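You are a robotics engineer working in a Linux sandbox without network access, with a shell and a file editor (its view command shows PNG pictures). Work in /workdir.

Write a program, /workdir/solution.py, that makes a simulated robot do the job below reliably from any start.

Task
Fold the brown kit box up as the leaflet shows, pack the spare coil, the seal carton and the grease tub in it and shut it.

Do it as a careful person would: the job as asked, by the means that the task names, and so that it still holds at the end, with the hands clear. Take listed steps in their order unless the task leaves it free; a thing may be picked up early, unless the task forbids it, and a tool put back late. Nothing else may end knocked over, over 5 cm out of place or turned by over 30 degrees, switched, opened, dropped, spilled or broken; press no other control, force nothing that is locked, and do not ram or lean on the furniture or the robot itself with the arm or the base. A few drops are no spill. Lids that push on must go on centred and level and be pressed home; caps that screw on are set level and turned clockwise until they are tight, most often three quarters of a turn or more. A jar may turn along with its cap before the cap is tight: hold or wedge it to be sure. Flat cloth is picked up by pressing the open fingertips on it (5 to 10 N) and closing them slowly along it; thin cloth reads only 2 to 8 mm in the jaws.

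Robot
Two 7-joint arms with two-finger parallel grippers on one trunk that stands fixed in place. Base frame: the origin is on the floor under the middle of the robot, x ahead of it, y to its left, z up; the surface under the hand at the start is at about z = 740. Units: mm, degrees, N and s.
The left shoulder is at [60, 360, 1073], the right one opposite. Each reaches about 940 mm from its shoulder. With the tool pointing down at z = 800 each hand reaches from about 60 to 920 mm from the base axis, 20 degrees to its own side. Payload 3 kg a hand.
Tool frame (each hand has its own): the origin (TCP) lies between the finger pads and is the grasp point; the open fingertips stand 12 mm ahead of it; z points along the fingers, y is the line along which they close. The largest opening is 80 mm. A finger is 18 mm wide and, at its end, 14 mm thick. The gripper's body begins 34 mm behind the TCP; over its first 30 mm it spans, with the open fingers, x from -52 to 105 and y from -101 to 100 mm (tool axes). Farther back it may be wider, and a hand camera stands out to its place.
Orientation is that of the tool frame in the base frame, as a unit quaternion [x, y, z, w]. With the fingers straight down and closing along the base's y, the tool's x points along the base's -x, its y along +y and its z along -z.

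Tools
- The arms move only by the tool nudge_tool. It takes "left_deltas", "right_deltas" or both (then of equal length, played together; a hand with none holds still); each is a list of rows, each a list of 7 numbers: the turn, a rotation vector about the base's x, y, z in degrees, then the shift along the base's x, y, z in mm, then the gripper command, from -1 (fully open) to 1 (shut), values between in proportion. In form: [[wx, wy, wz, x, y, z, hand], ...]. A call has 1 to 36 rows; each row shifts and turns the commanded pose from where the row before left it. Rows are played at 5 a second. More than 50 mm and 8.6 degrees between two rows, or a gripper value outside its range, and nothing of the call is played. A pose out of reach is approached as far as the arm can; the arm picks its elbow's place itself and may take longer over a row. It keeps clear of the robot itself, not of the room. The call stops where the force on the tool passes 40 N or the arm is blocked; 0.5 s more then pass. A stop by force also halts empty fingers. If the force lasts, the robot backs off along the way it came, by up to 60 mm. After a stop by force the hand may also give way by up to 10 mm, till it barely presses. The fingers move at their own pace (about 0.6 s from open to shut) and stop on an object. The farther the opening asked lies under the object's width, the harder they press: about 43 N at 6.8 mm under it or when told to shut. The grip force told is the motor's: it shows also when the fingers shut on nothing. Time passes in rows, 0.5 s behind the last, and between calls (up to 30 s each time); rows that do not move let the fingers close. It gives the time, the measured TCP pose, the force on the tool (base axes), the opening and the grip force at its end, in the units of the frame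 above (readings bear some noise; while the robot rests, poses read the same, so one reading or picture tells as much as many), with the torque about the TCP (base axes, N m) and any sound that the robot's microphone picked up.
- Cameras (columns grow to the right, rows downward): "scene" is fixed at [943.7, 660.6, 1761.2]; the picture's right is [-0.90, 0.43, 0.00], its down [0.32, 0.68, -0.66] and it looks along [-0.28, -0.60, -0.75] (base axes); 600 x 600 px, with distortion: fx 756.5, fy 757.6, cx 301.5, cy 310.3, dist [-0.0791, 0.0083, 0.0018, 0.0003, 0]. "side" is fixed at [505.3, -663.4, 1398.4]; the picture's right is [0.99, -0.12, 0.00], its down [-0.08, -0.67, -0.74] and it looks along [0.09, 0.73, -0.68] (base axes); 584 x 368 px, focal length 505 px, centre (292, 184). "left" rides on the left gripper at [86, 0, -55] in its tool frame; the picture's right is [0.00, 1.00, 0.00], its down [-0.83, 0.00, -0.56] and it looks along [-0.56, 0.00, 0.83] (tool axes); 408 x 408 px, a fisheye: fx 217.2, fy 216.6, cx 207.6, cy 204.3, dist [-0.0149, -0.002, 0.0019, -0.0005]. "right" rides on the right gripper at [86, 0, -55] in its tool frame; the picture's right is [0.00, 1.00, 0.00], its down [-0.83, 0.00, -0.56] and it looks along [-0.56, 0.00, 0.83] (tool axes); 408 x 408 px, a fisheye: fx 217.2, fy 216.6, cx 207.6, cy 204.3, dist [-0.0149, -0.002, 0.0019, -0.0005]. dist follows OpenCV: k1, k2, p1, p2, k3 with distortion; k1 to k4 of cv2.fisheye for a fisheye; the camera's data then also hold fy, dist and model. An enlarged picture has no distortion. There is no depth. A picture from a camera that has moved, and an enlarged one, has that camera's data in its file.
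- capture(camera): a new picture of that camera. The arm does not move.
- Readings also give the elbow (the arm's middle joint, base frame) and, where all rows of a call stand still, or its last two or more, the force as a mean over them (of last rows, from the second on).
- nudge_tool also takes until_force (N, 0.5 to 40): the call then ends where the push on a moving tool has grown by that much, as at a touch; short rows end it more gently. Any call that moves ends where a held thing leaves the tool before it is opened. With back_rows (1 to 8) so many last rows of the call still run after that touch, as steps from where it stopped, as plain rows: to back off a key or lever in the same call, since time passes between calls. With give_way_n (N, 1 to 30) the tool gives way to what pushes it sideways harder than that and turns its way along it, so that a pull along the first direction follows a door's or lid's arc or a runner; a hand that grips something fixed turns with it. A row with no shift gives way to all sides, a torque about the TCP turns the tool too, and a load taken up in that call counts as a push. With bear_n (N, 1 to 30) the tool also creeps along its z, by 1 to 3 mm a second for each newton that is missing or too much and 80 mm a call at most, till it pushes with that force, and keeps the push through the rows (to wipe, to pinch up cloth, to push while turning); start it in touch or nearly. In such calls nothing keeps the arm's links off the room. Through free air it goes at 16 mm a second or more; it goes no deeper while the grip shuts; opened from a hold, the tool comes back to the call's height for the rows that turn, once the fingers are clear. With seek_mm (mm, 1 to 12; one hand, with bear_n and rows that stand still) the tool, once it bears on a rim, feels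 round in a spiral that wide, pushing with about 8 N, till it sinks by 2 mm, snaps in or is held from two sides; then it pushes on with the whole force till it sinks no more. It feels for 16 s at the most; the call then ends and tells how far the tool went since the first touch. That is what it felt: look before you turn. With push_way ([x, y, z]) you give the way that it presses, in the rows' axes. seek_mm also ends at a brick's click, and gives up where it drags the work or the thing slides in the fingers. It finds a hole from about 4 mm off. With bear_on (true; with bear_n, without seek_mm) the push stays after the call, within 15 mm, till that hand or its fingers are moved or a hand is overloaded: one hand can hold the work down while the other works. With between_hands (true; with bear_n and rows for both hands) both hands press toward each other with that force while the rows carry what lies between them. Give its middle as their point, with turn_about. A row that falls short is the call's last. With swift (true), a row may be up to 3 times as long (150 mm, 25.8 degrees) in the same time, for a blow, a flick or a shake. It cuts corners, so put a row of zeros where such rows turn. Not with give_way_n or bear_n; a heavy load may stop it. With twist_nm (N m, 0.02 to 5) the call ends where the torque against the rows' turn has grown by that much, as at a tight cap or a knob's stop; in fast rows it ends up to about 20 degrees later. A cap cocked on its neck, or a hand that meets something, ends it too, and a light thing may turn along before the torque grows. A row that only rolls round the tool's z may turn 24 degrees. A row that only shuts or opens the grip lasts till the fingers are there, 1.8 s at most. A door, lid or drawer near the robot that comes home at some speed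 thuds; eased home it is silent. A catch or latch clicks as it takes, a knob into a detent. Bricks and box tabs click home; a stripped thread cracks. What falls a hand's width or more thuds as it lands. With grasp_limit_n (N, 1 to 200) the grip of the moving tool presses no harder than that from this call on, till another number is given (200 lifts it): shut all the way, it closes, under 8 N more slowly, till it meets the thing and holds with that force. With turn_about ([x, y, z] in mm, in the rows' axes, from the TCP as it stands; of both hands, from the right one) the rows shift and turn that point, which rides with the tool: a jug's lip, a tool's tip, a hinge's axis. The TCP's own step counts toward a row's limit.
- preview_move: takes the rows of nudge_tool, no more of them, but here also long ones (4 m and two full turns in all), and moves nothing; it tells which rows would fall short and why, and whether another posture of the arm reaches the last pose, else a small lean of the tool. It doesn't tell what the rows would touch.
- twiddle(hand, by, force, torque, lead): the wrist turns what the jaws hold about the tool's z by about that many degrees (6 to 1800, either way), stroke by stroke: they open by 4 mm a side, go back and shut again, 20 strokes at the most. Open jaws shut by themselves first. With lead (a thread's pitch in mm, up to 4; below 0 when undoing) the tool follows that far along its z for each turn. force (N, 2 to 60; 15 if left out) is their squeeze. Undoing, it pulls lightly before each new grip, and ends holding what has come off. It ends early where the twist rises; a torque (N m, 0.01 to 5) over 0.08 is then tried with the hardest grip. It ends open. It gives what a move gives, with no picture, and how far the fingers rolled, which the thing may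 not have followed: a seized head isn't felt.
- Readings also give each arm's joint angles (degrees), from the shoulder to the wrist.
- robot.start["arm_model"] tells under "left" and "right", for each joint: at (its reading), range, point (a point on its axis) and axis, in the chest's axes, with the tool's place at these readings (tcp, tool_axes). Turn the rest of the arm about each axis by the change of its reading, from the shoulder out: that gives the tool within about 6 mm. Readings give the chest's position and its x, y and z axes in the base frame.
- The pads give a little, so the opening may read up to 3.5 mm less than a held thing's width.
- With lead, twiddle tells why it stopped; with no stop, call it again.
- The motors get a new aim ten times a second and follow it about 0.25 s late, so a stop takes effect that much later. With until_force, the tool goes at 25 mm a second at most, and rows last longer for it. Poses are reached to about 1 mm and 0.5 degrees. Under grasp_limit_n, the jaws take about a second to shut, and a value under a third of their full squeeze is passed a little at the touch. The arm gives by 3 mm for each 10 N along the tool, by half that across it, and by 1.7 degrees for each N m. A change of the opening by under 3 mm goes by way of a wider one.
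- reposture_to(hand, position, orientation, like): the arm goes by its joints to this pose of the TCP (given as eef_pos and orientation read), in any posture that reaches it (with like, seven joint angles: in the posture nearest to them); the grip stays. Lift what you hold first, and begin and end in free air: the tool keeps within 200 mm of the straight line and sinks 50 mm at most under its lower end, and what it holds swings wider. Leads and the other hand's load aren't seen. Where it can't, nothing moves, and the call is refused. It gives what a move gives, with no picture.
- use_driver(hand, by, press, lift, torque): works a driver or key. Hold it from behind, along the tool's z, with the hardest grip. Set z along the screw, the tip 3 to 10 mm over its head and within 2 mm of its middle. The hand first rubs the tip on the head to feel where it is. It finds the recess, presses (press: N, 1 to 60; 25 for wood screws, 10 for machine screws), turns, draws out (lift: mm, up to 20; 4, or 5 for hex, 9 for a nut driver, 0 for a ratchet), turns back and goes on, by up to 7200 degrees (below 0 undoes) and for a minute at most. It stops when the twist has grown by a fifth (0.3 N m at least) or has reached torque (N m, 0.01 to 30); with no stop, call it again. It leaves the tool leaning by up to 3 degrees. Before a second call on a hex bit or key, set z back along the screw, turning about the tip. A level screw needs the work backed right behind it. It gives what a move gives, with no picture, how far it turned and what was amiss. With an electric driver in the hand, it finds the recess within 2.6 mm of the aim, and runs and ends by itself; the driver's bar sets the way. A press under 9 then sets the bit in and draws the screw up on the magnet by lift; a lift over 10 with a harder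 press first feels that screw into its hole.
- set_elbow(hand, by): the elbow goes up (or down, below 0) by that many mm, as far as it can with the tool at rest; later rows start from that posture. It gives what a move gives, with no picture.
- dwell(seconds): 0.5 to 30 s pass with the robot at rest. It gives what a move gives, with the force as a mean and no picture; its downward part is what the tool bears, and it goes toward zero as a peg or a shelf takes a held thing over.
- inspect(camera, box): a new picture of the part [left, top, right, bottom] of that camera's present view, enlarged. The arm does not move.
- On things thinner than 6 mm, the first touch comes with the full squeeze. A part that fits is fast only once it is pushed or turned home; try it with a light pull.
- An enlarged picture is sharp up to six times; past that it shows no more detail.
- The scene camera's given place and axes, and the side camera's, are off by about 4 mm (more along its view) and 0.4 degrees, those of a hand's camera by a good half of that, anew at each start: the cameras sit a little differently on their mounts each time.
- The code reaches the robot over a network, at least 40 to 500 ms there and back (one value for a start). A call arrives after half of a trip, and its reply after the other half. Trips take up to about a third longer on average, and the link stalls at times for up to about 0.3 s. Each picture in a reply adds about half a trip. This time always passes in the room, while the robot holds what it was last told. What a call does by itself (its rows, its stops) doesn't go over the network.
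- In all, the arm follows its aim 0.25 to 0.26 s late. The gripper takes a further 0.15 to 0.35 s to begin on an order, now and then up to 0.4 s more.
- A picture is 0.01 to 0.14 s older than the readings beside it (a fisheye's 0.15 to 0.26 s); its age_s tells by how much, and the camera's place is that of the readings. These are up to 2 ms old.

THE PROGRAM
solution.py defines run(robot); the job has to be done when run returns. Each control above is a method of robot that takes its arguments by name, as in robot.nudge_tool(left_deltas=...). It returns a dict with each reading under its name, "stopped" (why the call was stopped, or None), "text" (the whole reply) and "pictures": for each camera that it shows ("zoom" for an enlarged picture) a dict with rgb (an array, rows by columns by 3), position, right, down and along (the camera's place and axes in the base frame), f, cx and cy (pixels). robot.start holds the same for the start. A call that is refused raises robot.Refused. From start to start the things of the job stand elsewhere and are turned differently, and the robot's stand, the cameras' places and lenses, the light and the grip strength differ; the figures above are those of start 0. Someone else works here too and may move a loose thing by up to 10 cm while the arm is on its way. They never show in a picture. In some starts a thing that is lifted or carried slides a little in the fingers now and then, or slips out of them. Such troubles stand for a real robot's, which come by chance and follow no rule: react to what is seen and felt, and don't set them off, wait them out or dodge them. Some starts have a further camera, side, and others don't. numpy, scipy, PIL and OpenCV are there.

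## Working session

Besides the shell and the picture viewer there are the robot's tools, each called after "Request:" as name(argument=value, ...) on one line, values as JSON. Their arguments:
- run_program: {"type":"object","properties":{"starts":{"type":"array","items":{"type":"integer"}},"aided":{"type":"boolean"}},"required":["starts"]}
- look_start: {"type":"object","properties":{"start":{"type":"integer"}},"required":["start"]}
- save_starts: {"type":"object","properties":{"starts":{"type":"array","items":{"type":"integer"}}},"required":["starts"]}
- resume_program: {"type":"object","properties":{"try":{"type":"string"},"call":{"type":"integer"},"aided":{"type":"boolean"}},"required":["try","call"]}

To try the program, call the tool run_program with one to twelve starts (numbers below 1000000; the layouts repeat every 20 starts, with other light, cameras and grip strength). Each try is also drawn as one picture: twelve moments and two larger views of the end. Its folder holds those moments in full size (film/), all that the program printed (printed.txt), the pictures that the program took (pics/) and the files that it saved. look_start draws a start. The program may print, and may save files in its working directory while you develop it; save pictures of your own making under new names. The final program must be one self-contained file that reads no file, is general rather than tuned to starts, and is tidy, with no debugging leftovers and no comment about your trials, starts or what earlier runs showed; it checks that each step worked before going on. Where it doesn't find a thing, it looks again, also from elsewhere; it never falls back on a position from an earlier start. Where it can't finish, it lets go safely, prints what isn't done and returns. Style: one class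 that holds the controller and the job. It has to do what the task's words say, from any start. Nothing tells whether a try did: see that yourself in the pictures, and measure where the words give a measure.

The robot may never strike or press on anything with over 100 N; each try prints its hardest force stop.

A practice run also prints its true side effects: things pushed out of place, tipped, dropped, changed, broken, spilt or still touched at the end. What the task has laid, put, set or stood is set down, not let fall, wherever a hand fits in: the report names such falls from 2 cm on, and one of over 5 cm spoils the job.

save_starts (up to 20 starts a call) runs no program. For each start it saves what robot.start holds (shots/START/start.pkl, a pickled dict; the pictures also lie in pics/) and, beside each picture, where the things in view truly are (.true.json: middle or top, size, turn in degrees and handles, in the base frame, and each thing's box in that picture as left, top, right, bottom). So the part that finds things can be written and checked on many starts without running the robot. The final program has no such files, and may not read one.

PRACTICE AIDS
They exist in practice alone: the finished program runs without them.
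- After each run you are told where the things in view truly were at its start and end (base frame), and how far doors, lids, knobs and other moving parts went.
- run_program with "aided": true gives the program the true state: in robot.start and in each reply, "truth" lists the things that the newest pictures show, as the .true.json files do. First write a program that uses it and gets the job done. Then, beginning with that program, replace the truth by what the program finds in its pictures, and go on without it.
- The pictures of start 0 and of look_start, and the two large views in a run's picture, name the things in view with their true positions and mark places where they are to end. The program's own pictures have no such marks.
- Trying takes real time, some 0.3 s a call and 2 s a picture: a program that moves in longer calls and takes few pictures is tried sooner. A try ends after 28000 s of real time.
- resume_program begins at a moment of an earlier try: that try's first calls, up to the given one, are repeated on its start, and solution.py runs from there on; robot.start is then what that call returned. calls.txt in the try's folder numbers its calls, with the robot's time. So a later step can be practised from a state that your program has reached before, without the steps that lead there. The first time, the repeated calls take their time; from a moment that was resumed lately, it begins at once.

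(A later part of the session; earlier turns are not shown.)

```bash
cd /workdir; cat src/c_vision.py
```

```text
    # ---------------------------------------------------------------- seeing

    def picture(self, hand):
        return self.prepared(hand, self.robot.capture(camera=hand)['pictures'][hand])

    def prepared(self, hand, picture):
        """Adds colour maps that shadows do not change; they are NaN where the open hand is in the way."""
        red, green, blue = np.log(picture['rgb'] + np.float32(4)).transpose(2, 0, 1)
        down, across = np.indices(red.shape)
        down, across = (down - picture['cy']) / picture['f'], abs(across - picture['cx']) / picture['f']
        hidden = (down > .6) | (down > .235) & (across > .31) | (np.hypot(down, across) > 1.03)
        cut = cv2.morphologyEx(green, cv2.MORPH_BLACKHAT, np.ones((5, 5), np.uint8))
        view = dict(picture, hand=hand, warmth=red - blue, tint=green - (red + blue) / 2, cut=cut)
        for layer in ('warmth', 'tint', 'cut'):
            view[layer] = np.where(hidden, np.float32('nan'), view[layer])
        if hand not in self.table_colour:
            self.table_colour[hand] = self.commonest_colour(view)
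        view['warmth'] -= self.table_colour[hand][0]
        view['tint'] -= self.table_colour[hand][1]
        view['card'] = np.clip(view['warmth'] / CARD_WARMTH, 0, 1)
        view['brown'] = np.exp(red) * (1 - np.exp(-view['warmth']))
        return view

    def commonest_colour(self, view):
        """The table's colour, known as the cooler of two common ones that differ as table and card do."""
        warmth, tint = (self.seen_on(view, layer, GRID[85:175, 85:195], 0) for layer in ('warmth', 'tint'))
        levels = np.arange(-.4, .8, .005)
        table, card = (np.array([(abs(warmth - at - more) < .025).sum() for at in levels])
                       for more in (0, CARD_WARMTH))
        on_table = abs(warmth - levels[(table * card).argmax()]) < .05
        return np.median(warmth[on_table]), np.median(tint[on_table])

    def seen_on(self, view, layer, spots, height):
        """What a picture shows at these spots of a level plane."""
        points = np.dstack([spots, np.full(spots.shape[:2], TABLE_Z + height)])
        return sample(view[layer], project(view, points, self.mount[view['hand']]))

    def shape(self):
        return np.r_[self.origin[:2], self.yaw, [self.fold[panel] for panel in PANELS]]

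    def find_edges(self, view, shape, mount, reach):
        """Pairs the rim points on the box's outline with the nearest edges between card and no card."""
        spot, along, out, face = project(view, folded(shape), mount).transpose(1, 0, 2)
        normal = (along - spot)[:, ::-1] * (1, -1)
        normal *= (np.sign(np.sum(normal * (out - spot), axis=1)) / np.linalg.norm(normal, axis=1))[:, None]
        steps = np.arange(-reach - 1.5, reach + 2, .5)
        thickness = abs(np.sum(normal * (face - spot), axis=1))
        across = spot[:, None] + (thickness[:, None] + steps)[..., None] * normal[:, None]
        covered = sample(silhouette(view['card'].shape, spot).astype(np.float32), across)
        card, brown = sample(view['card'], across), sample(view['brown'], across)
        rim = np.flatnonzero((covered[:, (steps > 1) & (steps < 5)] == 0).all(axis=1) & np.isfinite(card).all(axis=1))
        drop = (card[rim, :-6] - card[rim, 6:]).clip(0)
        best = (drop - .3 * (steps[3:-3] / reach) ** 2).argmax(axis=1)
        near = (brown[rim, 1:-5] - brown[rim, 5:-1]).clip(0) ** 2 * (abs(np.arange(drop.shape[1]) - best[:, None]) < 6) + 1e-9
        miss = near @ steps[3:-3] / near.sum(axis=1)
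        found = drop[np.arange(len(rim)), best] > .35
        return rim, normal[rim], miss, found

    def refine(self, views, shape, spread, mount_spread=np.zeros(6)):
        """Fits the shape and the cameras' mounts to the edges, each within about its spread.
        Tells also what share of the outline was found where the fit has it."""
        first = np.r_[shape, self.mount['left'], self.mount['right']]
        state, spread = first.copy(), np.r_[spread, mount_spread, mount_spread]
        free = np.flatnonzero(spread)

        def mounts(state):
            return dict(zip(HANDS, state[-12:].reshape(2, 6)))

        def offsets(state):
            points = folded(state[:-12])[:, 0]
            return np.concatenate([np.sum(project(view, points[rim], mounts(state)[view['hand']]) * normal, axis=1)
                                   for view, (rim, normal, _, _) in zip(views, edges)])

        for reach in (12, 9, 6, 4, 3, 3):
            edges = [self.find_edges(view, state[:-12], mounts(state)[view['hand']], reach) for view in views]
            miss, found = (np.concatenate([edge[k] for edge in edges]) for k in (2, 3))
            now = offsets(state)
            slopes = np.array([(offsets(state + .1 * unit) - now) / .1 for unit in np.eye(len(state))[free]]).T
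            change = np.zeros(len(free))
            for _ in range(4):
                weights = found / (1 + ((miss - slopes @ change) / (reach / 3)) ** 2) ** 2
                change = np.linalg.solve(slopes.T * weights @ slopes + np.diag(spread[free] ** -2.),
                                         slopes.T * weights @ miss + (first - state)[free] / spread[free] ** 2)
            state[free] += change
        return np.sum(found & (abs(miss) < 1.5)) / max(len(miss), 100), state[:-12], mounts(state)

    def likeness(self, views, shape, ear):
        """How well a shape covers the card, and how well an ear's edges lie on cut edges."""
        total, points = 0, folded(shape)[:, 0]
        for view in views:
            pixels = project(view, points, self.mount[view['hand']])
            total += np.nansum(view['card'][silhouette(view['card'].shape, pixels) > 0] - .5)
            if ear:
                free = pixels[PARTS[ear]][abs(RIMS[ear][:, 0, 0]) > 67]
                total += 12 * np.nansum(np.sqrt(sample(view['cut'], free[None]).clip(0, .5)))
        return total

    def vary(self, views, shape, k, values, ear=None):
        """The shape with the best of these values for its k-th number."""
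        shapes, expected = np.tile(shape, (len(values), 1)), self.shape()[k]
        shapes[:, k] = values
        return max(shapes, key=lambda other: self.likeness(views, other, ear) - .2 * abs(other[k] - expected))

    def swing(self, views, shape, panels):
        """Tries each of these panels at all its angles."""
        for k, panel in enumerate(PANELS, 3):
            if panel in panels and 'ear' in panel:
                shape = self.vary(views, shape, k, range(-60, 94, 3), panel)
            elif panel in panels:
                shape = self.vary(views, shape, k, range(0, 100, 3))
        return shape

    def search(self, views):
        """The place and yaw, anywhere on the table, at which the flat blank covers the most card."""
        card = np.nansum([self.seen_on(view, 'card', GRID, 0) - .5 for view in views], axis=0)
        flat, best = np.zeros(len(PANELS)), []
        for yaw in range(0, 360, 3):
            blank = silhouette((141, 141), folded(np.r_[0, 0, yaw, flat])[:, 0, 1::-1] / 4 + 70)
            cover = cv2.filter2D(card, -1, np.float32(blank), borderType=cv2.BORDER_CONSTANT)
            best.append((cover.max(), *GRID.reshape(-1, 2)[cover.argmax()], yaw))
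        return np.r_[max(best)[1:], flat]

    def fits(self, views):
        """Fits of the box: first as it should be, then as it may be after a shove or a mishap."""
        def spread(panels):
            return np.r_[30, 30, 10, [8 if panel in panels else 3 if self.fold[panel] > 5 else .5 for panel in PANELS]]

        if self.is_flat() and not self.unsure:
            yield self.refine(views, self.search(views), spread(()))
            return
        shape = self.refine(views, self.shape(), spread(self.unsure))[1]
        shape = self.swing(views, np.r_[shape[:3], self.shape()[3:]], self.unsure)
        yield self.refine(views, shape, spread(self.unsure))
        for panels in (self.unsure, self.unsure | set(HINGED if self.is_locked() else ())):
            for shape in (shape, self.shape()):
                for _ in range(3):
                    for k, stride in enumerate((5, 5, 2)):
                        shape = self.vary(views, shape, k, shape[k] + stride * np.arange(-20, 21))
                    shape = self.swing(views, shape, panels)
                yield self.refine(views, shape, spread(panels))

    def fit_box(self, views):
        """Finds the box and its folds in these pictures; tells whether that worked."""
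        best, best_shape = 0, None
        for share, shape, _ in self.fits(views):
            if share > best + .03:
                best, best_shape = share, shape
            if best > .9:
                break
        if best < .6:
            return False
        self.set_frame(best_shape[:2], best_shape[2])
        self.fold, self.unsure = dict(zip(PANELS, best_shape[3:])), set()
        return True

    def find_limits(self, views):
        """The job's part of the table, which reaches from its near and right edges to the yellow line."""
        def rise(profile):
            return np.convolve(np.pad(profile, 4, 'edge'), np.repeat((1, -1), 4), 'same')[4:-4]

        xs, ys = GRID[:, 0, 0], GRID[0, :, 1]
        warmth, tint = (np.array([self.seen_on(view, layer, GRID, 0) for view in views]) for layer in ('warmth', 'tint'))
        yellow = is_yellow(warmth, tint).any(axis=0) & (ys > 0)
        line = np.convolve(yellow.sum(axis=0), np.ones(3), 'same').argmax()
        along = xs[cv2.erode(np.uint8(yellow[:, line]), np.ones(5)).ravel() > 0]
        if len(along) < 40:
            return False
        table = np.nan_to_num(warmth.clip(-.08, 0) + 2 * tint.clip(-.03, 0), nan=-.14)
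        ahead = np.median(table.max(axis=0)[:, abs(ys - ys[line] + 280) < 280], axis=1)
        near = xs[np.argmax(rise(ahead) * (abs(xs - along[0] + 25) < 30))] - 2
        across = np.percentile(table[1::2].max(axis=0)[abs(xs - near - 170) < 150], 70, axis=0)
        right = ys[np.argmax(rise(across) * (ys < ys[line] - 400))] - 2
        self.limits = {'near': near, 'right': right, 'left': ys[line] - 6}
        return True

    def find_thing(self, view, thing, turned_over=False):
        """The middle of a thing in a picture and the direction of its length, or None."""
        near, right, left = (self.limits[edge] for edge in ('near', 'right', 'left'))
        height, has_colour = UPTURNED_TUB if turned_over else COLOURS[thing]
        spots = np.mgrid[near - 30:near + 520:1.5, right - 30:left + 40:1.5].transpose(1, 2, 0)
        warmth, tint = (self.seen_on(view, layer, spots, height) for layer in ('warmth', 'tint'))
        _, camera_y, camera_z = view['position'] - TABLE_Z * Z
        on_line = abs(camera_y + (spots[..., 1] - camera_y) / (1 - height / camera_z) - left - 6) < 9
        mask = np.uint8(has_colour(warmth, tint) & ~(on_line & (thing == COIL)))
        for operation, size in ((cv2.MORPH_OPEN, 3), (cv2.MORPH_CLOSE, 17), (cv2.MORPH_OPEN, 9)):
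            mask = cv2.morphologyEx(mask, operation, disc(size))
        count, labels = cv2.connectedComponents(mask)
        unseen, found = cv2.dilate(np.uint8(np.isnan(warmth)), disc(5)), []
        for blob in (labels == label for label in range(1, count)):
            middle, sides, yaw = cv2.minAreaRect(np.float32(spots[blob]))
            if (min(sides) < SIZE[thing][1] / 2 or max(sides) > SIZE[thing][0] + 35 or unseen[blob].any()
                    or middle[0] < near or not right < middle[1] < left + 15):
                continue
            ways = np.array([level(yaw + 90 * k)[:2] for k in range(4)])
            if thing == COIL:       # its grey plug stands out on one side
                plug = spots[(warmth < -.06) & (np.linalg.norm(spots - middle, axis=2) < 31)]
                long = np.argmax(ways @ np.sum(plug - middle, axis=0))
            else:
                long = np.argmax(np.std(spots[blob] @ ways.T, axis=0))
            distance = np.linalg.norm(middle - self.things[thing]) if thing in self.things else -blob.sum()
            found.append((distance, *middle, yaw + 90 * long))
        if not found or turned_over and min(found)[0] > 150:
            return None
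        return np.array(min(found)[1:3]), min(found)[3]

    def find_things(self, views):
        """Notes where the things are, each as the nearest camera sees it."""
        for thing in SIZE:
            seen = [(np.linalg.norm(found[0] - view['position'][:2]), *found[0])
                    for view in views if (found := self.find_thing(view, thing))]
            if seen:
                self.things[thing] = np.array(min(seen)[1:])

    def expect(self, panel, angle=None):
        """Notes where a panel should have come to rest, for the next look to check."""
        self.fold[panel] = self.fold[panel] if angle is None else angle
        self.unsure.add(panel)

    def views_from(self, goals, height):
        self.travel(goals, height, still=2)
        return [self.picture(hand) for hand in goals]

    def survey(self):
        """Looks over the whole table, from one place after another, till all of the job is found."""
        views = []
        for x, y in ((480, 200), (620, 180), (400, 270)):
            views += self.views_from({hand: self.local(pose((x, y * SIDE[hand], TABLE_Z + 290),
                                                            posture(90 * SIDE[hand]), 80)) for hand in HANDS}, 290)
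            if (self.limits or self.find_limits(views)) and self.fit_box(views):
                self.find_things(views)
                if len(self.things) == len(SIZE):
                    return
        raise RuntimeError('the box, or a thing that goes into it, is not to be found')

    def look(self, *hands):
        """Finds the box and its folds again; with one hand's camera while the other hand holds it down."""
        before = self.origin
        x, y, _ = self.origin + 40 * self.axes[:, 0]
        views = self.views_from({hand: self.local(pose((min(x, 620), y + 170 * SIDE[hand], TABLE_Z + 200),
                                                       posture(90 * SIDE[hand], 10, 90 * SIDE[hand]), 80))
                                 for hand in hands or HANDS}, 170)
        found = self.fit_box(views)
        if hands:
            if not found or np.linalg.norm(self.origin - before) > 12:
                raise InterruptedError('the box is not where it was')
        elif found:
            self.find_things(views)
        else:
            self.survey()

    def calibrate(self):
        """Learns from the flat blank how the hands' cameras sit on their mounts."""
        views = []
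        for u, camera in ((-10, 180), (130, 20)):
            views += self.views_from({hand: pose((u, 170 * SIDE[hand], 200), posture(camera * SIDE[hand]), 80)
                                      for hand in HANDS}, 170)
        share, _, mounts = self.refine(views, self.shape(), np.r_[30, 30, 10, np.zeros(len(PANELS))],
                                       np.repeat((2.5, .3), 3))
        if share > .6:
            self.mount = mounts

    def sight(self, hand, thing, goal):
        """A thing's middle and yaw as the hand sees them from this pose, or None."""
        view, = self.views_from({hand: goal}, goal[0][2])
        found = self.find_thing(view, thing) or thing == TUB and self.find_thing(view, thing, True)
        if found:
            self.things[thing] = found[0]
        return found

    def locate(self, hand, thing):
        """Looks down on a thing, from elsewhere if it does not show, till it is seen from close by."""
        for camera, height in ((180, 130), (90 * SIDE[hand], 200), (180, 140), (135 * SIDE[hand], 250), (180, 130)):
            spot = self.things[thing]
            found = self.sight(hand, thing, self.local(pose(np.r_[spot, TABLE_Z + height] - 20 * level(camera),
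                                                            posture(camera), 80)))
            if found and np.linalg.norm(found[0] - spot) < 35:
                return found
        del self.things[thing]
        self.survey()
        raise InterruptedError('the ' + thing + ' is not where it was')
```

```bash
cd /workdir; sed -n 1,270p src/d_job.py
```

```text
    # ---------------------------------------------------------------- the job, step by step

    def workplace(self, stage):
        """Where the box's floor is to lie: near the table's edge, but clear of the trunk."""
        from_edge, from_robot = {'folding': (140, 420), 'rearing': (-25, 385), 'reared': (20, 335),
                                 'packing': (120, 430)}[stage]
        return np.array([max(from_robot, self.limits['near'] + from_edge), min(0, self.limits['left'] - 260)])

    def lies_at(self, place, slack=1):
        return (abs(np.r_[self.origin[:2] - place, self.yaw]) < slack * np.array((10, 18, 5))).all()

    def drag_blank(self):
        """One stroke of both hands that slides the blank to its workplace and turns it there."""
        start, goal = self.origin, np.r_[self.workplace('folding'), TABLE_Z]
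        twist = np.clip(1.3 * self.turn_left(), -50, 50)
        height = dict.fromkeys(HANDS, 12)

        def on_blank(hand, part, turned):
            way = 90 * SIDE[hand] + turned * twist
            spot = start + part * (goal - start) + 95 * level(way) + height[hand] * Z
            return self.local(standing(spot, posture(way, 10, way), 12))

        self.travel({hand: on_blank(hand, -.05, -.5) for hand in HANDS})
        self.move({hand: self.shifted(hand, -8 * Z) for hand in HANDS}, step=2, still=2)
        self.bear(HANDS, 5.5)
        for hand in HANDS:
            height[hand] += self.shifted(hand)[0][2] - on_blank(hand, 0, 0)[0][2]
        self.move({hand: on_blank(hand, 1.06, -.5) for hand in HANDS}, step=5)
        self.move({hand: [on_blank(hand, 1.06, turned) for turned in np.linspace(-.4, .5, 10)] for hand in HANDS},
                  step=2.7)
        self.move({hand: [self.shifted(hand, k * Z) for k in (2, 4, 8, 30)] for hand in HANDS})
        self.set_frame(goal, self.yaw + .75 * twist)

    def lift_edge(self, hand, hinge, way, length, angle, rotation, hold, force):
        """Presses a finger against the edge of a flat panel and takes the edge up by friction."""
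        out = level(way)
        face = foremost(rotation, -out)

        def beside(gap, height):
            return pose(hinge + (length + gap) * out + height * Z, rotation, 0, face)

        def edge(at):
            return (length * cos(at) + HALF * sin(at)) * out + length * sin(at) * Z

        self.travel({hand: beside(6, 14)})
        self.go(hand, beside(4, 5), step=2, still=1)
        self.skim(hand)
        hold()
        self.creep(hand, -out, force, 12)
        marks = [0, *range(6, angle - 1, 8), angle]
        for start, end in zip(marks, marks[1:]):
            ease = out * np.clip((self.force(hand) @ out - force) * .12, -.6, .6)
            self.go(hand, [self.shifted(hand, edge(at) - edge(start) + ease)
                           for at in np.linspace(start, end, 4)[1:]], step=5, still=2)
            force *= .9
        self.go(hand, self.shifted(hand, (length * (1 - cos(angle)) + 9) * out), step=5)

    def overfold(self, hand, hinge, way, length, angle, rotation):
        """Pushes a raised panel upright and far beyond, as it springs back by some two fifths."""
        out = level(way)
        face = foremost(rotation, -out)

        def at(reach, height):
            return pose(hinge + reach * out + height * Z, rotation, 0, face)

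        def behind(fold):
            return at((length - 9) * cos(fold) + HALF * sin(fold),
                      HALF + (length - 9) * sin(fold) - HALF * cos(fold))

        self.travel({hand: at(length + 10, 8)})
        self.go(hand, [at(HALF + length * cos(fold), max(4, length * sin(fold) - 9))
                       for fold in range(25, 91, 5)], step=4)
        self.go(hand, [behind(fold) for fold in np.linspace(95, angle, 14)], step=4, still=2)
        self.wait(5)
        self.go(hand, [behind(fold) for fold in np.linspace(angle - 5, 70, 9)] + [at(28, length - 7)], step=8)

    def crease(self, hand, panel, hinge, way, length, goal, lifter, pusher, hold, force=14):
        """Folds a short panel up so that it rests near the goal angle."""
        hinge = np.r_[hinge, 0]
        if self.fold[panel] < 12:
            self.expect(panel, 22)
            self.lift_edge(hand, hinge, way, length, 50, lifter, hold, force)
        else:
            hold()
        self.look(hand)
        if self.fold[panel] < 12:
            return
        if panel in self.pushes and self.fold[panel] > .6 * goal:
            self.pushes[panel] += 1.5 * (goal - self.fold[panel])
        self.expect(panel, goal)
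        self.overfold(hand, hinge, way, length, min(self.pushes.setdefault(panel, goal / .59 + 5), 172), pusher)

    def fold_side(self, hand):
        side = SIDE[hand]
        self.crease(hand, hand + ' side', (0, 81.5 * side), 90 * side, 43.5, 91,
                    posture(180), posture(90 * side, 8, 90 * side),
                    lambda: self.hold_down(OTHER[hand], (0, -45 * side), posture(-90 * side, 10, -90 * side), 50))
        for end in ENDS:
            self.expect(f'{hand} {end} ear', -30 * (self.fold[hand + ' side'] > 60))

    def fold_ear(self, hand, end):
        """Swings an ear in across the floor. The finger rises as it goes, to keep the ear off the floor."""
        side, sign = SIDE[hand], ENDS[end]
        panel, rotation = f'{hand} {end} ear', posture(90 - 90 * sign)

        def behind(fold):
            along = sign * cos(fold) * U - side * sin(fold) * V
            normal = sign * sin(fold) * U + side * cos(fold) * V
            hinge = np.array([66 * sign, 82.7 * side, np.interp(fold, (45, 90, 125), (23, 35, 31))])
            corner = np.array(foremost(rotation, -normal))
            return pose(hinge + 32 * along + HALF * normal, rotation, 0, corner)

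        if end == 'front':
            self.hold_down(OTHER[hand], (155 + 15 * side, -35 * side), posture(0, 15, -45 * side), 50, 20)
        else:
            self.hold_down(OTHER[hand], (-115, 0), posture(180), 78, 20)
        self.look(hand)
        self.travel({hand: behind(-70)})
        self.expect(panel, 40)
        self.go(hand, [behind(fold) for fold in range(-60, 71, 10)], step=7)
        if self.go(hand, [behind(fold) for fold in range(75, 151, 5)], step=4, until_force=8):
            self.wait(3)
            self.expect(panel, 85)
            self.go(hand, [behind(fold) for fold in range(140, 60, -10)], step=7)
        else:
            self.go(hand, behind(40), step=7)

    def square_sides(self):
        """Presses both sides upright, which brings the ears down for the front wall to roll over."""
        def beside(gap):
            rotations = {hand: posture(90 * SIDE[hand], 8, 90 * SIDE[hand]) for hand in HANDS}
            return {hand: pose((0, SIDE[hand] * (81.5 + HALF + gap), 30), rotation, 0,
                               foremost(rotation, -SIDE[hand] * V)) for hand, rotation in rotations.items()}

        self.travel(beside(20))
        self.move(beside(4), step=4)
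        self.move(beside(-2), step=1, still=5)
        self.move(beside(15), step=4)

    def front_height(self):
        """How high the far edge of the front wall's inner half stands."""
        bends = np.cumsum([self.fold[panel] for panel in FRONT])
        return sin(bends) @ (43.5, 6.1, 44.4)

    def raise_front(self):
        """Breaks the crease of the front wall, so that the wall's far edge stays off the table."""
        hinge, length, rotation = np.array([-69, -50, 0]), 94, posture(-90, 6, -90)
        face = foremost(rotation, U)

        def hold():
            self.hold_down('left', (15, 42), posture(90, 10, 90), 50)

        def at(reach, height):
            return pose(hinge - reach * U + height * Z, rotation, 0, face)

        flat = self.front_height() < 8
        for panel in FRONT:
            self.expect(panel, 10 * (panel != 'inner wall'))
        if flat:
            self.lift_edge('right', hinge, 180, length, 38, rotation, hold, 7)
        else:
            hold()
        self.travel({'right': at(length + 8, 10)}, 40)
        self.go('right', at(length + 4, 4), step=1.5, still=1)
        self.skim('right')
        self.creep('right', U, 5, 14, .25)
        self.go('right', [at(length * cos(fold) - 1, max(1.5, length * sin(fold) - 16))
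                          for fold in range(15, 61, 5)], step=3, still=2)
        self.go('right', self.shifted('right', -55 * U), step=6)

    def roll_front(self):
        """Stands the front wall up and rolls its inner half over the ears, between the open fingers."""
        def outside(fold, gap=0):
            opening = np.interp(fold, (55, 70), (0, 34))
            rotation = posture(90, np.interp(fold, (20, 50), (0, 15)), 180)
            reach = np.interp(fold, (30, 65), (68, 75.4)) + 94 * cos(fold) + gap
            return pose((-reach, 42, max(5, 94 * sin(fold) - 18)), rotation, opening,
                        foremost(rotation, U, 13 + opening / 2))

        def rolling(fold):
            lean = min(15, (150 - fold) / 3)
            rotation, outer = posture(90, lean, 180), 13 * (fold < 90 - lean)
            crease = -69 * U + 44.9 * Z + 6.1 * steep(90 - min(fold, 80))
            point = crease + (25 - fold / 25 + outer) * steep(90 - fold) + HALF * steep(180 - fold)
            return pose(point + 42 * V, rotation, 34, foremost(rotation, U, 17 + outer))

        self.square_sides()
        self.hold_down('right', (160, -20), posture(0, 15, 0), 78)
        self.look('left')
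        self.travel({'left': outside(15, 12)})
        for panel in (*FRONT, 'left front ear', 'right front ear'):
            self.expect(panel, 90)
        self.go('left', [outside(fold) for fold in range(15, 76, 5)], step=3)
        self.go('left', [rolling(fold) for fold in range(0, 151, 10)], step=3, still=2)
        self.go('left', pose((-64, 42, 18), posture(90), 34), step=2, still=2)
        self.rise('right')
        self.park('right')
        self.go('left', pose((-64, 42, 10), posture(90), 34), step=1, still=2)
        self.grip('left', 20)
        self.pinch('left', 6, 10.5)
        self.grip('left', 0, 3, grasp_limit_n=20)
        self.clicks = 0
        for _ in range(5):
            self.go('left', self.shifted('left', -2.5 * Z), step=.5, still=2)
            if self.force('left')[2] > 26 or self.clicks > 1:
                break
        self.go('left', self.shifted('left', 2 * Z), step=.5, still=2, grasp_limit_n=9)
        rotation = posture(-90, 12, -90)
        self.travel({'right': standing(np.array([-65, -120, 70]), rotation)})
        self.go('right', standing(np.array([-65, -58, 54]), rotation), step=8)
        self.creep('right', -Z, 30, 20, .3)
        self.go('right', [self.shifted('right', shift) for shift in (4 * Z, 16 * Z, 24 * Z - 60 * V)], step=10)
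        self.park('right')

    def wall_grip(self, opening, tilt, height=13):
        """The left hand astride the front wall of a tray that is reared by `tilt`."""
        return reared(pose((-66, 42, height), posture(90), opening), tilt)

    def seize_front_wall(self):
        tilt = self.fold['floor']
        self.park('right')
        self.travel({'left': self.wall_grip(44, tilt, 80)}, 190)
        self.go('left', self.wall_grip(44, tilt), step=8, still=1)
        self.pinch('left', 6, 11.5)
        self.unsure |= {'floor', 'back wall'}
        return tilt

    def slide_tray(self, stage, tilt):
        """Takes the tray that the left hand holds to a workplace, and sets it straight."""
        self.set_frame(self.workplace(stage), 0)
        self.go('left', self.wall_grip(0, tilt), step=6, swing=2, still=2)

    def fold_back_wall(self):
        """Tips the tray upright over the back wall. It then rests half reared, with the lid flat."""
        first = self.seize_front_wall()
        self.slide_tray('rearing', first)
        self.fold.update({'floor': 38, 'back wall': 0})
        self.go('left', [self.wall_grip(0, tilt) for tilt in np.linspace(first, 86, 25)[1:]], still=2)
        self.wait(3)
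        self.go('left', [self.wall_grip(0, tilt) for tilt in range(84, 43, -4)], still=2)
        self.slide_tray('reared', 43)
        self.grip('left', 40)
        self.go('left', self.wall_grip(40, 43, 75), step=10)
        self.rise('left', 210)

    def fold_wing(self, hand):
        side = SIDE[hand]
        self.crease(hand, hand + ' wing', (198, 77.5 * side), 90 * side, 34.5, WING,
                    posture(0), posture(90 * side, 10, 90 * side),
                    lambda: self.hold_down(OTHER[hand], (200, -54 * side), posture(-90 * side, 18, -90 * side), 40))

    def fold_flap(self):
        self.crease('right', 'flap', (240.5, -50), 0, 34, FLAP, posture(-90, 12, -90), posture(-90, 12, -90),
                    lambda: self.hold_down('left', (190, 45), posture(90, 18, 90), 30, 28), 17)

    def lower_tray(self):
        """Sets the tray back on its floor, wholly on the table."""
        tilt = self.seize_front_wall()
        self.slide_tray('packing', tilt)
        self.fold.update({'floor': 0, 'back wall': self.fold['back wall'] + tilt})
        self.go('left', [self.wall_grip(0, at) for at in np.linspace(tilt, 0, 14)[1:]], still=2)
        self.grip('left', 34)

    def roomiest_grip(self, thing, middle, yaw):
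        """A grip that touches nothing else: camera direction, the thing's breadth, opening and tip height."""
        length, breadth, _ = SIZE[thing]
        grips = {CARTON: [(yaw + 90, length), (yaw, breadth)], COIL: [(yaw, breadth), (yaw + 90, length)],
                 TUB: [(camera, breadth) for camera in (180, 90, 135, 225)]}[thing]
        others = [np.r_[self.things[other], TABLE_Z + 27] + 28 * level(way)
                  for other in SIZE.keys() - {thing} for way in range(0, 360, 30)]
```

```bash
cd /workdir; sed -n 270,520p src/d_job.py
```

```text
                  for other in SIZE.keys() - {thing} for way in range(0, 360, 30)]
        beyond = [(middle[0] + x, self.limits['left'] + 50, TABLE_Z + 60) for x in range(-120, 121, 10)]
        obstacles = np.r_[folded(self.shape())[:, 0], others, beyond] - (*middle, TABLE_Z)

        def gap(grip):
            across, along, height = abs(obstacles @ turn(Z, grip[0])).T
            fingers = np.maximum(along - grip[2] / 2 - 14, across - 10)[height > grip[3]]
            body = np.maximum(along - 101, across - 52)[height > grip[3] + 44]
            return min(3, *fingers, *body)

        return max([(180 + wrap(camera, 180), across, min(80, across + spare), tips)
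                    for tips in (8, 17) for camera, across in grips for spare in (28, 14)], key=gap)

    def pick_up(self, hand, thing):
        """Grips a thing and lifts it a little; tells its breadth there, and how high it is held."""
        self.park(OTHER[hand])
        middle, yaw = self.locate(hand, thing)
        camera, across, opening, tips = self.roomiest_grip(thing, middle, yaw)

        def over(height, opening):
            return self.local(pose((*middle, TABLE_Z + height), posture(camera), opening))

        self.sight(hand, thing, over(62, 80))
        if np.linalg.norm(self.things[thing] - middle) > 14:
            raise InterruptedError('the ' + thing + ' has moved')
        self.go(hand, over(40, opening), step=8, still=2)
        if not self.go(hand, over(tips, opening), step=5, until_force=8):
            raise InterruptedError('a finger lands on the ' + thing)
        self.pinch(hand, 20, across + 10, 20)
        self.carrier = hand
        self.rise(hand, 48 + tips)
        return across, tips

    def set_down(self, hand, thing, route):
        """Carries a thing along poses that end above its place, lowers it till it stands, and lets go."""
        for goal in route:
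            self.travel({hand: goal}, goal[0][2], still=2)
            self.things[thing] = self.measured(hand)[0][:2]
            if self.width(hand) < 20:
                self.carrier = None
                raise InterruptedError('the ' + thing + ' has slipped out')
        self.put_down(hand)
        self.rise(hand, 110)

    def hand_for(self, thing):
        return 'left' if self.things[thing][1] > self.workplace('folding')[1] else 'right'

    def turn_left(self):
        """How far the blank has still to turn. If it lies the wrong way round, its lid goes by the right."""
        return wrap(-self.yaw - 40) + 40

    def room(self, spots):
        """How far these spots are from where the blank will sweep and the hands will work."""
        place = self.workplace('folding')
        start, end = self.origin[:2], place
        sweep = ([(start + k * (end - start), self.yaw) for k in np.linspace(0, 1, 12)]
                 + [(end, self.yaw + k * self.turn_left()) for k in np.linspace(0, 1, 30)])
        gaps = [abs(spots[:, 1] - place[1]) - 150]
        for middle, yaw in sweep:
            u, v = turn(Z, -yaw)[:2, :2] @ (spots - middle).T
            gaps.append(np.min([np.hypot(np.maximum(abs(u - mid) - length, 0), np.maximum(abs(v) - width, 0))
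                                for mid, length, width in ((56, 219, 80), (50, 172, 125))], axis=0))
        return np.min(gaps, axis=0)

    def in_the_way(self, thing):
        return self.room(self.things[thing][None])[0] < (38 if self.fold['left side'] > 60 else 45)

    def move_aside(self, thing):
        hand, limits = self.hand_for(thing), self.limits
        spots = np.mgrid[limits['near'] + 40:limits['near'] + 400:10,
                         limits['right'] + 35:limits['left'] - 35:5].reshape(2, -1).T
        cost = np.linalg.norm(spots - self.things[thing], axis=1) + 20 * np.maximum(62 - self.room(spots), 0)
        for other in SIZE.keys() - {thing}:
            cost += 20 * np.maximum(110 - np.linalg.norm(spots - self.things[other], axis=1), 0)
        cost += 20 * np.maximum(SIDE[hand] * (self.workplace('folding')[1] - spots[:, 1]), 0)
        cost += 20 * np.maximum(abs(spots[:, 0] - 500) - 200, 0)
        spot = spots[cost.argmin()]
        _, tips = self.pick_up(hand, thing)
        self.set_down(hand, thing, [self.local(pose((*spot, TABLE_Z + 36 + tips), posture(-90 * SIDE[hand])))])

    def in_box(self, thing):
        return (self.axes.T @ (np.r_[self.things[thing], 0] - self.origin))[:2]

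    def is_packed(self, thing):
        return self.is_locked() and (abs(self.in_box(thing)) < (58, 72)).all()

    def free_place(self, thing):
        """The spot nearest to a thing's place where it and the fingers clear the walls and the other things."""
        spots = np.mgrid[-44:48:2, -50:52:2].reshape(2, -1).T
        needs = np.add(FOOTPRINT[thing], (0, 17))
        gaps = [np.min((62, 80) - abs(spots - (2, 0)) - needs, axis=1)]
        gaps += [np.max(abs(spots - self.in_box(other)) - needs - FOOTPRINT[other], axis=1)
                 for other in SIZE if self.is_packed(other)]
        return spots[np.argmin(np.linalg.norm(spots - PLACE[thing], axis=1) - 10 * np.min(gaps, axis=0).clip(max=4))]

    def pack(self, thing):
        """Carries a thing low to the side of the box, and only just over the wall into it."""
        hand = self.hand_for(thing)
        u, v = self.free_place(thing)
        across, tips = self.pick_up(hand, thing)
        beside = self.where(hand)[1]
        if thing == CARTON and across < SIZE[thing][0]:
            route = [(u, beside, 36)]
        else:
            route = [(u, beside, 36), (u, 135 * np.sign(beside), 36), (u, v, 52)]
        self.set_down(hand, thing, [pose(point + tips * Z, posture(180)) for point in route])

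    def swing_lid(self):
        """The right hand swings the lid over till the flap is near the front wall; the left steadies the tray."""
        slant, creased = posture(180, 35, 180), self.fold['lid'] > 20
        start = self.fold['back wall'] + self.fold['lid'] - 3

        def on_lid(angle):
            if creased:     # pushed near its crease, it takes the back wall along
                wall, reach, lean = np.interp(angle, (start, 150), (self.fold['back wall'], 90)), 35, 45
            else:
                wall, reach = min(angle - self.fold['lid'], 90), np.interp(angle, (75, 120, 155), (108, 90, 38))
                lean = np.interp(angle, (35, 60, 80, 130), (7, 15, 15, 40))
            rotation, normal = posture(0, lean), steep(angle - 90)
            root = 69 * U + HALF * (Z + normal) + 43.5 * steep(wall)
            point = reach * steep(angle) if angle >= 75 or creased else 129 * steep(angle) + 14 * rotation[:, 2]
            return pose(root + point, rotation, 50, foremost(rotation, -normal, 0))

        def astride(height, opening):
            return pose((-28, 81.5, 25) + height * steep(125), slant, opening)

        def ahead(u, z):
            return pose((u, 0, z), slant, 50, foremost(slant, U, 0))

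        position, rotation, opening = on_lid(start)
        self.travel({'left': astride(50, 30), 'right': (position + 16 * U, rotation, opening)}, 205 if creased else 165)
        self.go('left', astride(0, 30), step=6, still=1)
        self.pinch('left', 1, 5)
        self.unsure |= {'back wall', 'lid', 'flap'}
        self.go('right', [on_lid(angle) for angle in np.linspace(start, 120, 30)], step=8, still=2)
        self.grip('left', 22)
        self.go('left', [astride(45, 22), ahead(-100, 75), ahead(-90, 40)], step=12)
        self.go('left', ahead(-71, 38), step=2)
        self.go('right', [on_lid(angle) for angle in range(123, 158, 2)], step=4, still=2)
        self.go('left', [ahead(-100, 42), ahead(-100, 112)], step=8)

    def shut_lid(self):
        """The left hand, a finger on the flap and one on the lid, tucks the flap in; the right backs the wall."""
        slant, backing = posture(90, 22, 180), posture(0, 40)

        def behind(u, z):
            return pose((u, 0, z), backing, 50, foremost(backing, -U, 0))

        def on_flap(lid, flap, gap=0):
            point = (69 * U + 44.9 * Z + 128 * steep(lid) + 16 * steep(lid + flap)
                     + (HALF + gap) * steep(lid + flap - 90))
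            return pose(point, slant, 30, (0, -15 - 13 * (lid + flap < 202), 12))

        def on_lid(angle):
            return pose((69 - 112 * cos(angle - 180), 0, 46.3 + 112 * sin(angle)), slant, 44, (0, 22, 12))

        flap = self.fold['flap']
        self.swing_lid()
        self.travel({'left': on_flap(155, flap, 14)}, 135)
        self.go('left', on_flap(155, flap, -1), step=2, still=1)
        self.go('right', [self.shifted('right', 14 * steep(65)), behind(88, 70), behind(80, 38)], step=8)
        self.go('right', behind(70.4, 38), step=2, still=1)
        self.go('left', [on_flap(156, at) for at in np.linspace(flap, 85, 6)], step=1.2)
        for lid, flap in ((158, 105), (161, 112), (165, 112), (168, 106)):
            self.go('left', on_flap(lid, flap), step=1.2, still=1)
        self.go('right', [behind(85, 40), behind(110, 120)], step=8)
        self.go('left', self.shifted('left', (-21, 0, -5)), step=1.5, still=1)
        self.grip('left', 44)
        for angle in (172, 175, 178, 180, 182):
            self.go('left', on_lid(angle), step=1, still=2)
            if self.force('left')[2] > 15:
                break
        self.wait(3)
        self.fold.update({'back wall': 88, 'lid': 92, 'flap': 88})
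        self.go('left', self.shifted('left', 45 * steep(112)), step=2)
        self.wait(5)

    def is_flat(self):
        return max(self.fold.values()) < 12

    def is_locked(self):
        return self.fold['front wall'] > 80 and self.fold['wall top'] + self.fold['inner wall'] > 150

    def to_do(self):
        """The steps that the last look shows as not yet done, in their order: name, tries allowed, action."""
        fold = self.fold
        loose = [thing for thing in SIZE if not self.is_packed(thing)]
        for thing in filter(self.in_the_way, loose):
            yield f'move the {thing} aside', 6, partial(self.move_aside, thing)
        if not self.is_locked():
            if self.is_flat() and not any(self.mount[hand].any() for hand in HANDS):
                if not self.lies_at(self.workplace('folding')):
                    yield 'lay the blank straight', 14, self.drag_blank
                yield 'check the cameras', 3, self.calibrate
            for hand in HANDS[::-1]:
                if fold[hand + ' side'] < (83 if max(fold[f'{hand} {end} ear'] for end in ENDS) < 20 else 60):
                    yield f'fold the {hand} side', 5, partial(self.fold_side, hand)
            for hand in HANDS:
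                for end in ENDS:
                    if fold[f'{hand} {end} ear'] < 72:
                        yield f'fold the {hand} {end} ear', 5, partial(self.fold_ear, hand, end)
            if self.front_height() < 18:
                yield 'raise the front wall', 6, self.raise_front
            yield 'lock the front wall', 3, self.roll_front
        if len(loose) == len(SIZE) and (min(fold['left wing'], fold['right wing']) < 80 or fold['flap'] < FLAP - 14):
            if fold['floor'] < 22:
                yield 'fold the back wall', 5, self.fold_back_wall
            for hand in HANDS:
                if fold[hand + ' wing'] < 86:
                    yield f'fold the {hand} wing', 5, partial(self.fold_wing, hand)
            yield 'fold the flap', 5, self.fold_flap
        if fold['back wall'] + fold['lid'] < 172:
            if fold['floor'] > 6 or not self.lies_at(self.workplace('packing'), 2.5):
                yield 'set the tray down', 4, self.lower_tray
            for thing in loose:
                yield f'pack the {thing}', 6, partial(self.pack, thing)
            yield 'shut the lid', 4, self.shut_lid

    def attempt(self, action):
        """Does a step, frees the hands whether it went through or not, and looks at what has come of it."""
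        try:
            action()
            for hand in self.by_load():
                self.release(hand, 110)
            self.look()
        except InterruptedError:
            self.recover()
            self.look()

    def run(self):
        tries, name = Counter(), 'find the box and its contents'
        try:
            self.survey()
            while step := next(self.to_do(), None):
                name, allowed, action = step
                tries[name] += 1
                if tries[name] > allowed:
                    raise RuntimeError(f'{allowed} tries have failed')
                self.attempt(action)
        except (RuntimeError, InterruptedError, self.robot.Refused) as trouble:
            self.recover()
            print(f'The job is not done. Could not {name}, nor do what follows it: {trouble}.')
        else:
            print('The box is folded, packed and shut.')


def run(robot):
    KitBoxJob(robot).run()
```

```bash
cd /workdir; cat dev/trace.py dev/build.sh dev/fails.sh dev/pm.py dev/vt.py; ls dev runs | head -150 | tr '\n' ' '
```

```text
# ======================= dev harness
import os, re, sys, pickle, traceback, contextlib
np.set_printoptions(precision=1, suppress=True, linewidth=200)
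START = int(os.getcwd().split('start')[-1]) if 'start' in os.getcwd() else 0
TN = {'lid flap': 'flap', 'left lid wing': 'left wing', 'right lid wing': 'right wing'}
def short(k): return 'fl' if k == 'floor' else ''.join(w[0] for w in k.split())
class Trace(KitBoxJob):
    verbose = False; most_fails = 9
    def __init__(s, robot):
        s.T = {}; s.shown = {}; s.n = 0; s.fails = 0; s.seen = Counter()
        super().__init__(robot); s.eat(robot.start)
    def eat(s, r):
        for t in r.get('truth', []) or []:
            k = t['name'].replace('brown kit box', '').strip(); s.T[TN.get(k, k)] = t
    def true_pose(s):
        b = s.T['']; yaw = s.yaw + wrap(b['yaw'] + 90 - s.yaw, 180)
        return np.array(b['centre']) + level(yaw) * 69 * (cos(b['tilt']) - 1), yaw, b['tilt']
    def true_folds(s):
        f = {k: t['now'] for k, t in s.T.items() if 'now' in t and k in PANELS}
        if '' in s.T:
            f['floor'] = s.T['']['tilt']
            if 'back wall' in f: f['back wall'] -= f['floor']
        return f
    def off(s):
        if '' not in s.T: return ''
        c, yaw, tilt = s.true_pose(); d = s.axes.T @ (c - s.origin); return f'd{d[0]:.0f},{d[1]:.0f},{wrap(yaw - s.yaw):.0f}'
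    def say(s, tag, force=False):
        ch = {k: v for k, v in s.true_folds().items() if abs(v - s.shown.get(k, 0)) > 2.5}
        if not (ch or force): return
        s.shown.update(ch)
        F = ' '.join(h[0].upper() + ','.join(f'{x:.0f}' for x in s.force(h)) for h in HANDS if np.linalg.norm(s.force(h)) > 2.4)
        print(f"{s.reading['time_s']:.0f}", tag, '|', *[f'{short(k)}={v:.0f}' for k, v in sorted(ch.items())], '|', s.off(), F, *[l for l in s.reading['text'].splitlines() if 'heard' in l], flush=True)
    def caller(s):
        f = sys._getframe(2)
        while f.f_code.co_name in ('go', 'grip', 'travel', 'move', 'rise', 'creep', 'pinch', 'park', 'wait', 'views_from', 'margin'): f = f.f_back
        return f'{f.f_code.co_name}:{f.f_lineno}'
    def swivel(s, h):
        m = s.robot.start['arm_model'][h]; R = np.eye(3); t = np.zeros(3); P = []; A = []
        for at, p, x, a in zip(m['at'], m['point'], m['axis'], s.reading[h + '_joint angles']):
            p = R @ p + t; x = R @ x; P.append(p); A.append(x); D = turn(x, a - at); R = D @ R; t = D @ (t - p) + p
        w = P[4] + A[4] * (A[4] @ (P[5] - P[4])); sh = P[0] + A[0] * (A[0] @ (P[1] - P[0])); d = (w - sh) / np.linalg.norm(w - sh)
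        side = np.cross(Z, d); side /= np.linalg.norm(side); e = P[3] - sh
        return SIDE[h] * np.degrees(np.arctan2(e @ side, e @ np.cross(d, side)))
    def arms(s): return 'sw' + ','.join(f'{s.swivel(h):.0f}' for h in HANDS)
    def margin(s, goals):
        if len(goals) > 1 or max(s.where(h)[2] for h in HANDS) > 140: return
        h, = goals; d = s.measured(OTHER[h])[0] - s.measured(h)[0]; d[2] = 0
        if np.linalg.norm(d) > 330: return
        if np.linalg.norm(s.where(h) - s.probed) < 12: return
        s.probed = s.where(h); d *= 4 / np.linalg.norm(d); out = []
        for w in (d, (0, -4 * SIDE[h], 0), (0, 0, 4)):
            t = s.robot.preview_move(**{h + '_deltas': [[0, 0, 0, *map(float, w), 0]] * 6})['text']
            m = re.search(r'row (\d+): [a-z ]*other arm', t); out.append(4 * int(m[1]) if m else 99)
        if min(out) < 99: print(f"{s.reading['time_s']:.0f} ~g", s.caller(), h, out, s.where(h).round(), s.arms(), flush=True)
    probed = 0
    def move(s, goals, **kw):
        try: ok = super().move(goals, **kw)
        except InterruptedError as e:
            s.eat(s.reading); s.say('!m ' + s.caller() + ' ' + str(e)[:72].replace('the force on the tool passed its limit', 'F') + ' '.join(l[60:170] for l in s.reading['text'].splitlines() if 'out of reach' in l) + ' '.join(str(s.where(h).round()) for h in goals) + s.arms(), True); raise
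        s.eat(s.reading); s.say(s.caller(), 'heard' in s.reading['text'] or s.verbose); s.margin(goals); return ok
    def attempt(s, action):
        name = next(s.to_do())[0]; s.seen[name] += 1
        if s.seen[name] > 1 and 'straight' not in name:
            s.fails += 1
            if s.fails > s.most_fails: raise RuntimeError('too many')
        s.say('## ' + name + (' AGAIN' if s.seen[name] > 1 else '') + f' @{s.origin[0]:.0f},{s.origin[1]:.0f},{s.yaw:.0f} ' + s.arms(), True)
        def act():
            try: action()
            except InterruptedError as e:
                if not str(e).startswith(('stopped', 'out of')): s.say('!! ' + str(e)[:60] + f" w={s.width('left')},{s.width('right')}", True)
                raise
        super().attempt(act)
    def picture(s, hand):
        r = s.robot.capture(camera=hand); s.eat(r); return s.prepared(hand, r['pictures'][hand])
    def keep(s, kind, views, **more):
        s.n += 1; keys = ('position', 'right', 'down', 'along', 'f', 'cx', 'cy', 'fy', 'dist', 'rgb', 'hand')
        pickle.dump(dict(kind=kind, pics=[{k: v[k] for k in keys} for v in views], T=dict(s.T), true=s.true_folds(), pose=s.true_pose() if '' in s.T else None, origin=s.origin, yaw=s.yaw, fold=dict(s.fold), unsure=set(s.unsure), things=dict(s.things), mount=dict(s.mount), colour=dict(s.table_colour), limits=s.limits, **more), open(f'v{s.n:03d}_{kind}.pkl', 'wb'))
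    def fit_box(s, views):
        s.keep('box', views); uns = set(s.unsure); ok = super().fit_box(views); t = s.true_folds()
        s.share = s.refine(views, s.shape(), np.r_[.01, np.zeros(len(PANELS) + 2)])[0]
        bad = [p for p in t if abs(t[p] - s.fold[p]) > 11 + 4 * (p == 'wall top') and (p in uns or len(views) > 1)]
        print(f"{s.reading['time_s']:.0f} {'?v' if bad or not ok else '  '} v{s.n} n{len(views)} {s.share:.2f}", s.off(), *[f"{short(p)}={s.fold[p]:.0f}" + (f'/{t[p]:.0f}' if p in t else '') for p in PANELS if p in uns or p in bad], flush=True)
        return ok
    def find_thing(s, view, thing, over=False):
        r = super().find_thing(view, thing, over)
        if sys._getframe(1).f_code.co_name == 'sight':
            s.keep('thing', [view], thing=thing); t = s.T.get(thing)
            print(f"{s.reading['time_s']:.0f}    v{s.n}", thing, over, r and (r[0], round(r[1])), t and (t['centre'], t['yaw'], t['tilt']), flush=True)
        return r
    def calibrate(s): super().calibrate(); print('mounts', *s.mount.values(), s.limits)
    def zoom(s, name, pt=(0, 0, 40), r=150, cam='scene'):
        p = s.robot.start['pictures'][cam]
        d = s.origin + s.axes @ pt - p['position']; z = d @ p['along']; x = p['cx'] + p['f'] * (d @ p['right']) / z; y = p['cy'] + p['f'] * (d @ p['down']) / z; k = r * p['f'] / z
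        h, w = p['rgb'].shape[:2]; r = s.robot.inspect(camera=cam, box=[int(max(0, x - k)), int(max(0, y - k)), int(min(w, x + k)), int(min(h, y + k))])
        s.eat(r); cv2.imwrite(name + '.png', list(r['pictures'].values())[0]['rgb'][:, :, ::-1])
def launch(cls, robot):
    with open('log.txt', 'w') as f, contextlib.redirect_stdout(f):
        try:
            j = cls(robot); j.run(); j.shown = {}; j.say('END', True)
        except Exception: print(traceback.format_exc())
#!/bin/bash
# usage: build.sh [dev files...] ; final program when none are given
cd /workdir; cat src/*.py > solution.py
[ $# -gt 0 ] && cat dev/trace.py "$@" >> solution.py
python3 -m py_compile solution.py
#!/bin/bash
for d in "$@"; do echo == $d; grep -E '!!|!m|~g|AGAIN|not done|Error|\?v|is folded|^  File' $d/log.txt | grep -v 'straight AGAIN' | sed -e 's/array//g' -e 's/  */ /g' -e 's/| | //' | cut -c1-${W:-170}; done
import pickle,sys,numpy as np,cv2
# usage: pm.py cols file[:idx]...
cols=int(sys.argv[1]); ims=[]
for a in sys.argv[2:]:
    f,_,i=a.partition(':'); d=pickle.load(open(f,'rb'))
    for k,p in enumerate(d['pics']):
        if i and k!=int(i): continue
        im=p['rgb'][:,:,::-1].copy(); cv2.putText(im,f.split('start')[-1][:-4]+p['hand'][0],(5,15),0,.5,(0,0,255),1); ims.append(im)
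while len(ims)%cols: ims.append(0*ims[0])
cv2.imwrite('/tmp/m.png',np.vstack([np.hstack(ims[i:i+cols]) for i in range(0,len(ims),cols)]))
import sys,glob,pickle,time,types,numpy as np,cv2
src=''.join(open(f).read() for f in sorted(glob.glob('/workdir/src/*.py')))
S=types.ModuleType('S'); exec(compile(src,'sol','exec'),S.__dict__)
np.set_printoptions(precision=1,suppress=True,linewidth=200)
START0=pickle.load(open('/workdir/shots/0/start.pkl','rb'))
class R: start=START0
def short(k): return 'fl' if k=='floor' else ''.join(w[0] for w in k.split())
def load(f):
    d=pickle.load(open(f,'rb')); j=S.KitBoxJob(R)
    j.set_frame(d['origin'],d['yaw']); j.fold=dict(d['fold']); j.unsure=set(d['unsure']); j.things=dict(d['things']); j.mount=dict(d['mount']); j.table_colour=dict(d['colour']); j.limits=d['limits']
    j.found = not f.endswith(('v001_box.pkl',))
    keys=('position','right','down','along','f','cx','cy','fy','dist','rgb')
    return j,d,[j.prepared(p['hand'],{k:p[k] for k in keys}) for p in d['pics']]
def draw(j,views,shape=None,k=2):
    out=[]; shape=j.shape() if shape is None else shape
    for v in views:
        im=cv2.resize(v['rgb'][:,:,::-1],None,fx=k,fy=k,interpolation=cv2.INTER_CUBIC)
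        q=S.project(v,S.folded(shape)[:,0],j.mount[v['hand']])
        for x,y in (q+.5)*k: cv2.circle(im,(int(x),int(y)),1,(255,0,0),-1)
        rim,n,miss,found=j.find_edges(v,shape,j.mount[v['hand']],3)
        for i,m,f in zip(rim,miss,found): cv2.circle(im,tuple(((q[i]+.5)*k).astype(int)),2,(0,200,0) if f and abs(m)<1.5 else (0,0,255),-1)
        out.append(im[80*k:330*k,30*k:380*k])
    return out
def test(f,hook=None):
    j,d,views=load(f)
    if hook: hook(j,d)
    uns=set(j.unsure); t0=time.time(); ok=j.fit_box(views); t=d['true']
    share=j.refine(views,j.shape(),np.r_[.01,np.zeros(len(S.PANELS)+2)])[0]
    e=j.axes.T@(j.origin-d['pose'][0]); ey=S.wrap(j.yaw-d['pose'][1],180)
    print(f.split('start')[-1][:-8],len(views),ok,f'{share:.2f} e {e[0]:.0f} {e[1]:.0f} {ey:.0f} yaw{j.yaw:.0f} t{time.time()-t0:.1f}',*[f"{'*'*(p in uns)}{short(p)}={j.fold[p]:.0f}/{t[p]:.0f}" for p in t if abs(j.fold[p]-t[p])>6 and p!='wall top' or p in uns],flush=True)
    return j,d,views
def path(a):
    r,s,n=a.split('/'); return f'/workdir/runs/{int(r):03d}_start{s}/v{int(n):03d}_box.pkl'
if __name__=='__main__':
    for a in sys.argv[1:]: test(path(a))
dev: base.py build.sh cam.py e.py e1.py fails.sh fk.py late.py log.sh lv.py mk.sh mont.py over.py pm.py pv.py src_046 src_047 steps.py stub.py t1.py t2.py trace.py vb.py vc.py ve.py ve2.py vi.py vo.py vo2.py vs.py vt.py  runs: 002_start0 003_start0 004_start0 005_start0 006_start0 007_start0 008_start0 009_start0 010_start0 011_start0 012_start0 013_start0 014_start0 015_start0 016_start0 017_start0 018_start0 019_start0 020_start0 021_start0 022_start0 023_start0 024_start0 025_start0 026_start0 027_start0 028_start0 029_start0 030_start0 031_start0 032_start0 033_start0 034_start0 034_start20 035_start0 036_start20 037_start0 037_start20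 038_start0 038_start20 038_start40 039_start0 040_start13 040_start14 040_start18 040_start2 040_start4 040_start60 041_start11 041_start22 041_start3 041_start9 042_start16 042_start17 042_start6 043_start100 043_start21 043_start23 043_start33 043_start38 043_start80 044_start120 044_start41 044_start43 044_start53 044_start58 045_start42 046_start140 046_start61 046_start63 046_start73 047_start201 047_start202 047_start203 047_start204 047_start205 047_start207 047_start209 047_start211 047_start213 047_start214 047_start218 047_start219 048_start213 049_start213 050_start220 050_start223 050_start226 050_start228 050_start230 050_start231 050_start232 050_start233 050_start235 050_start236 050_start237 050_start238 
```

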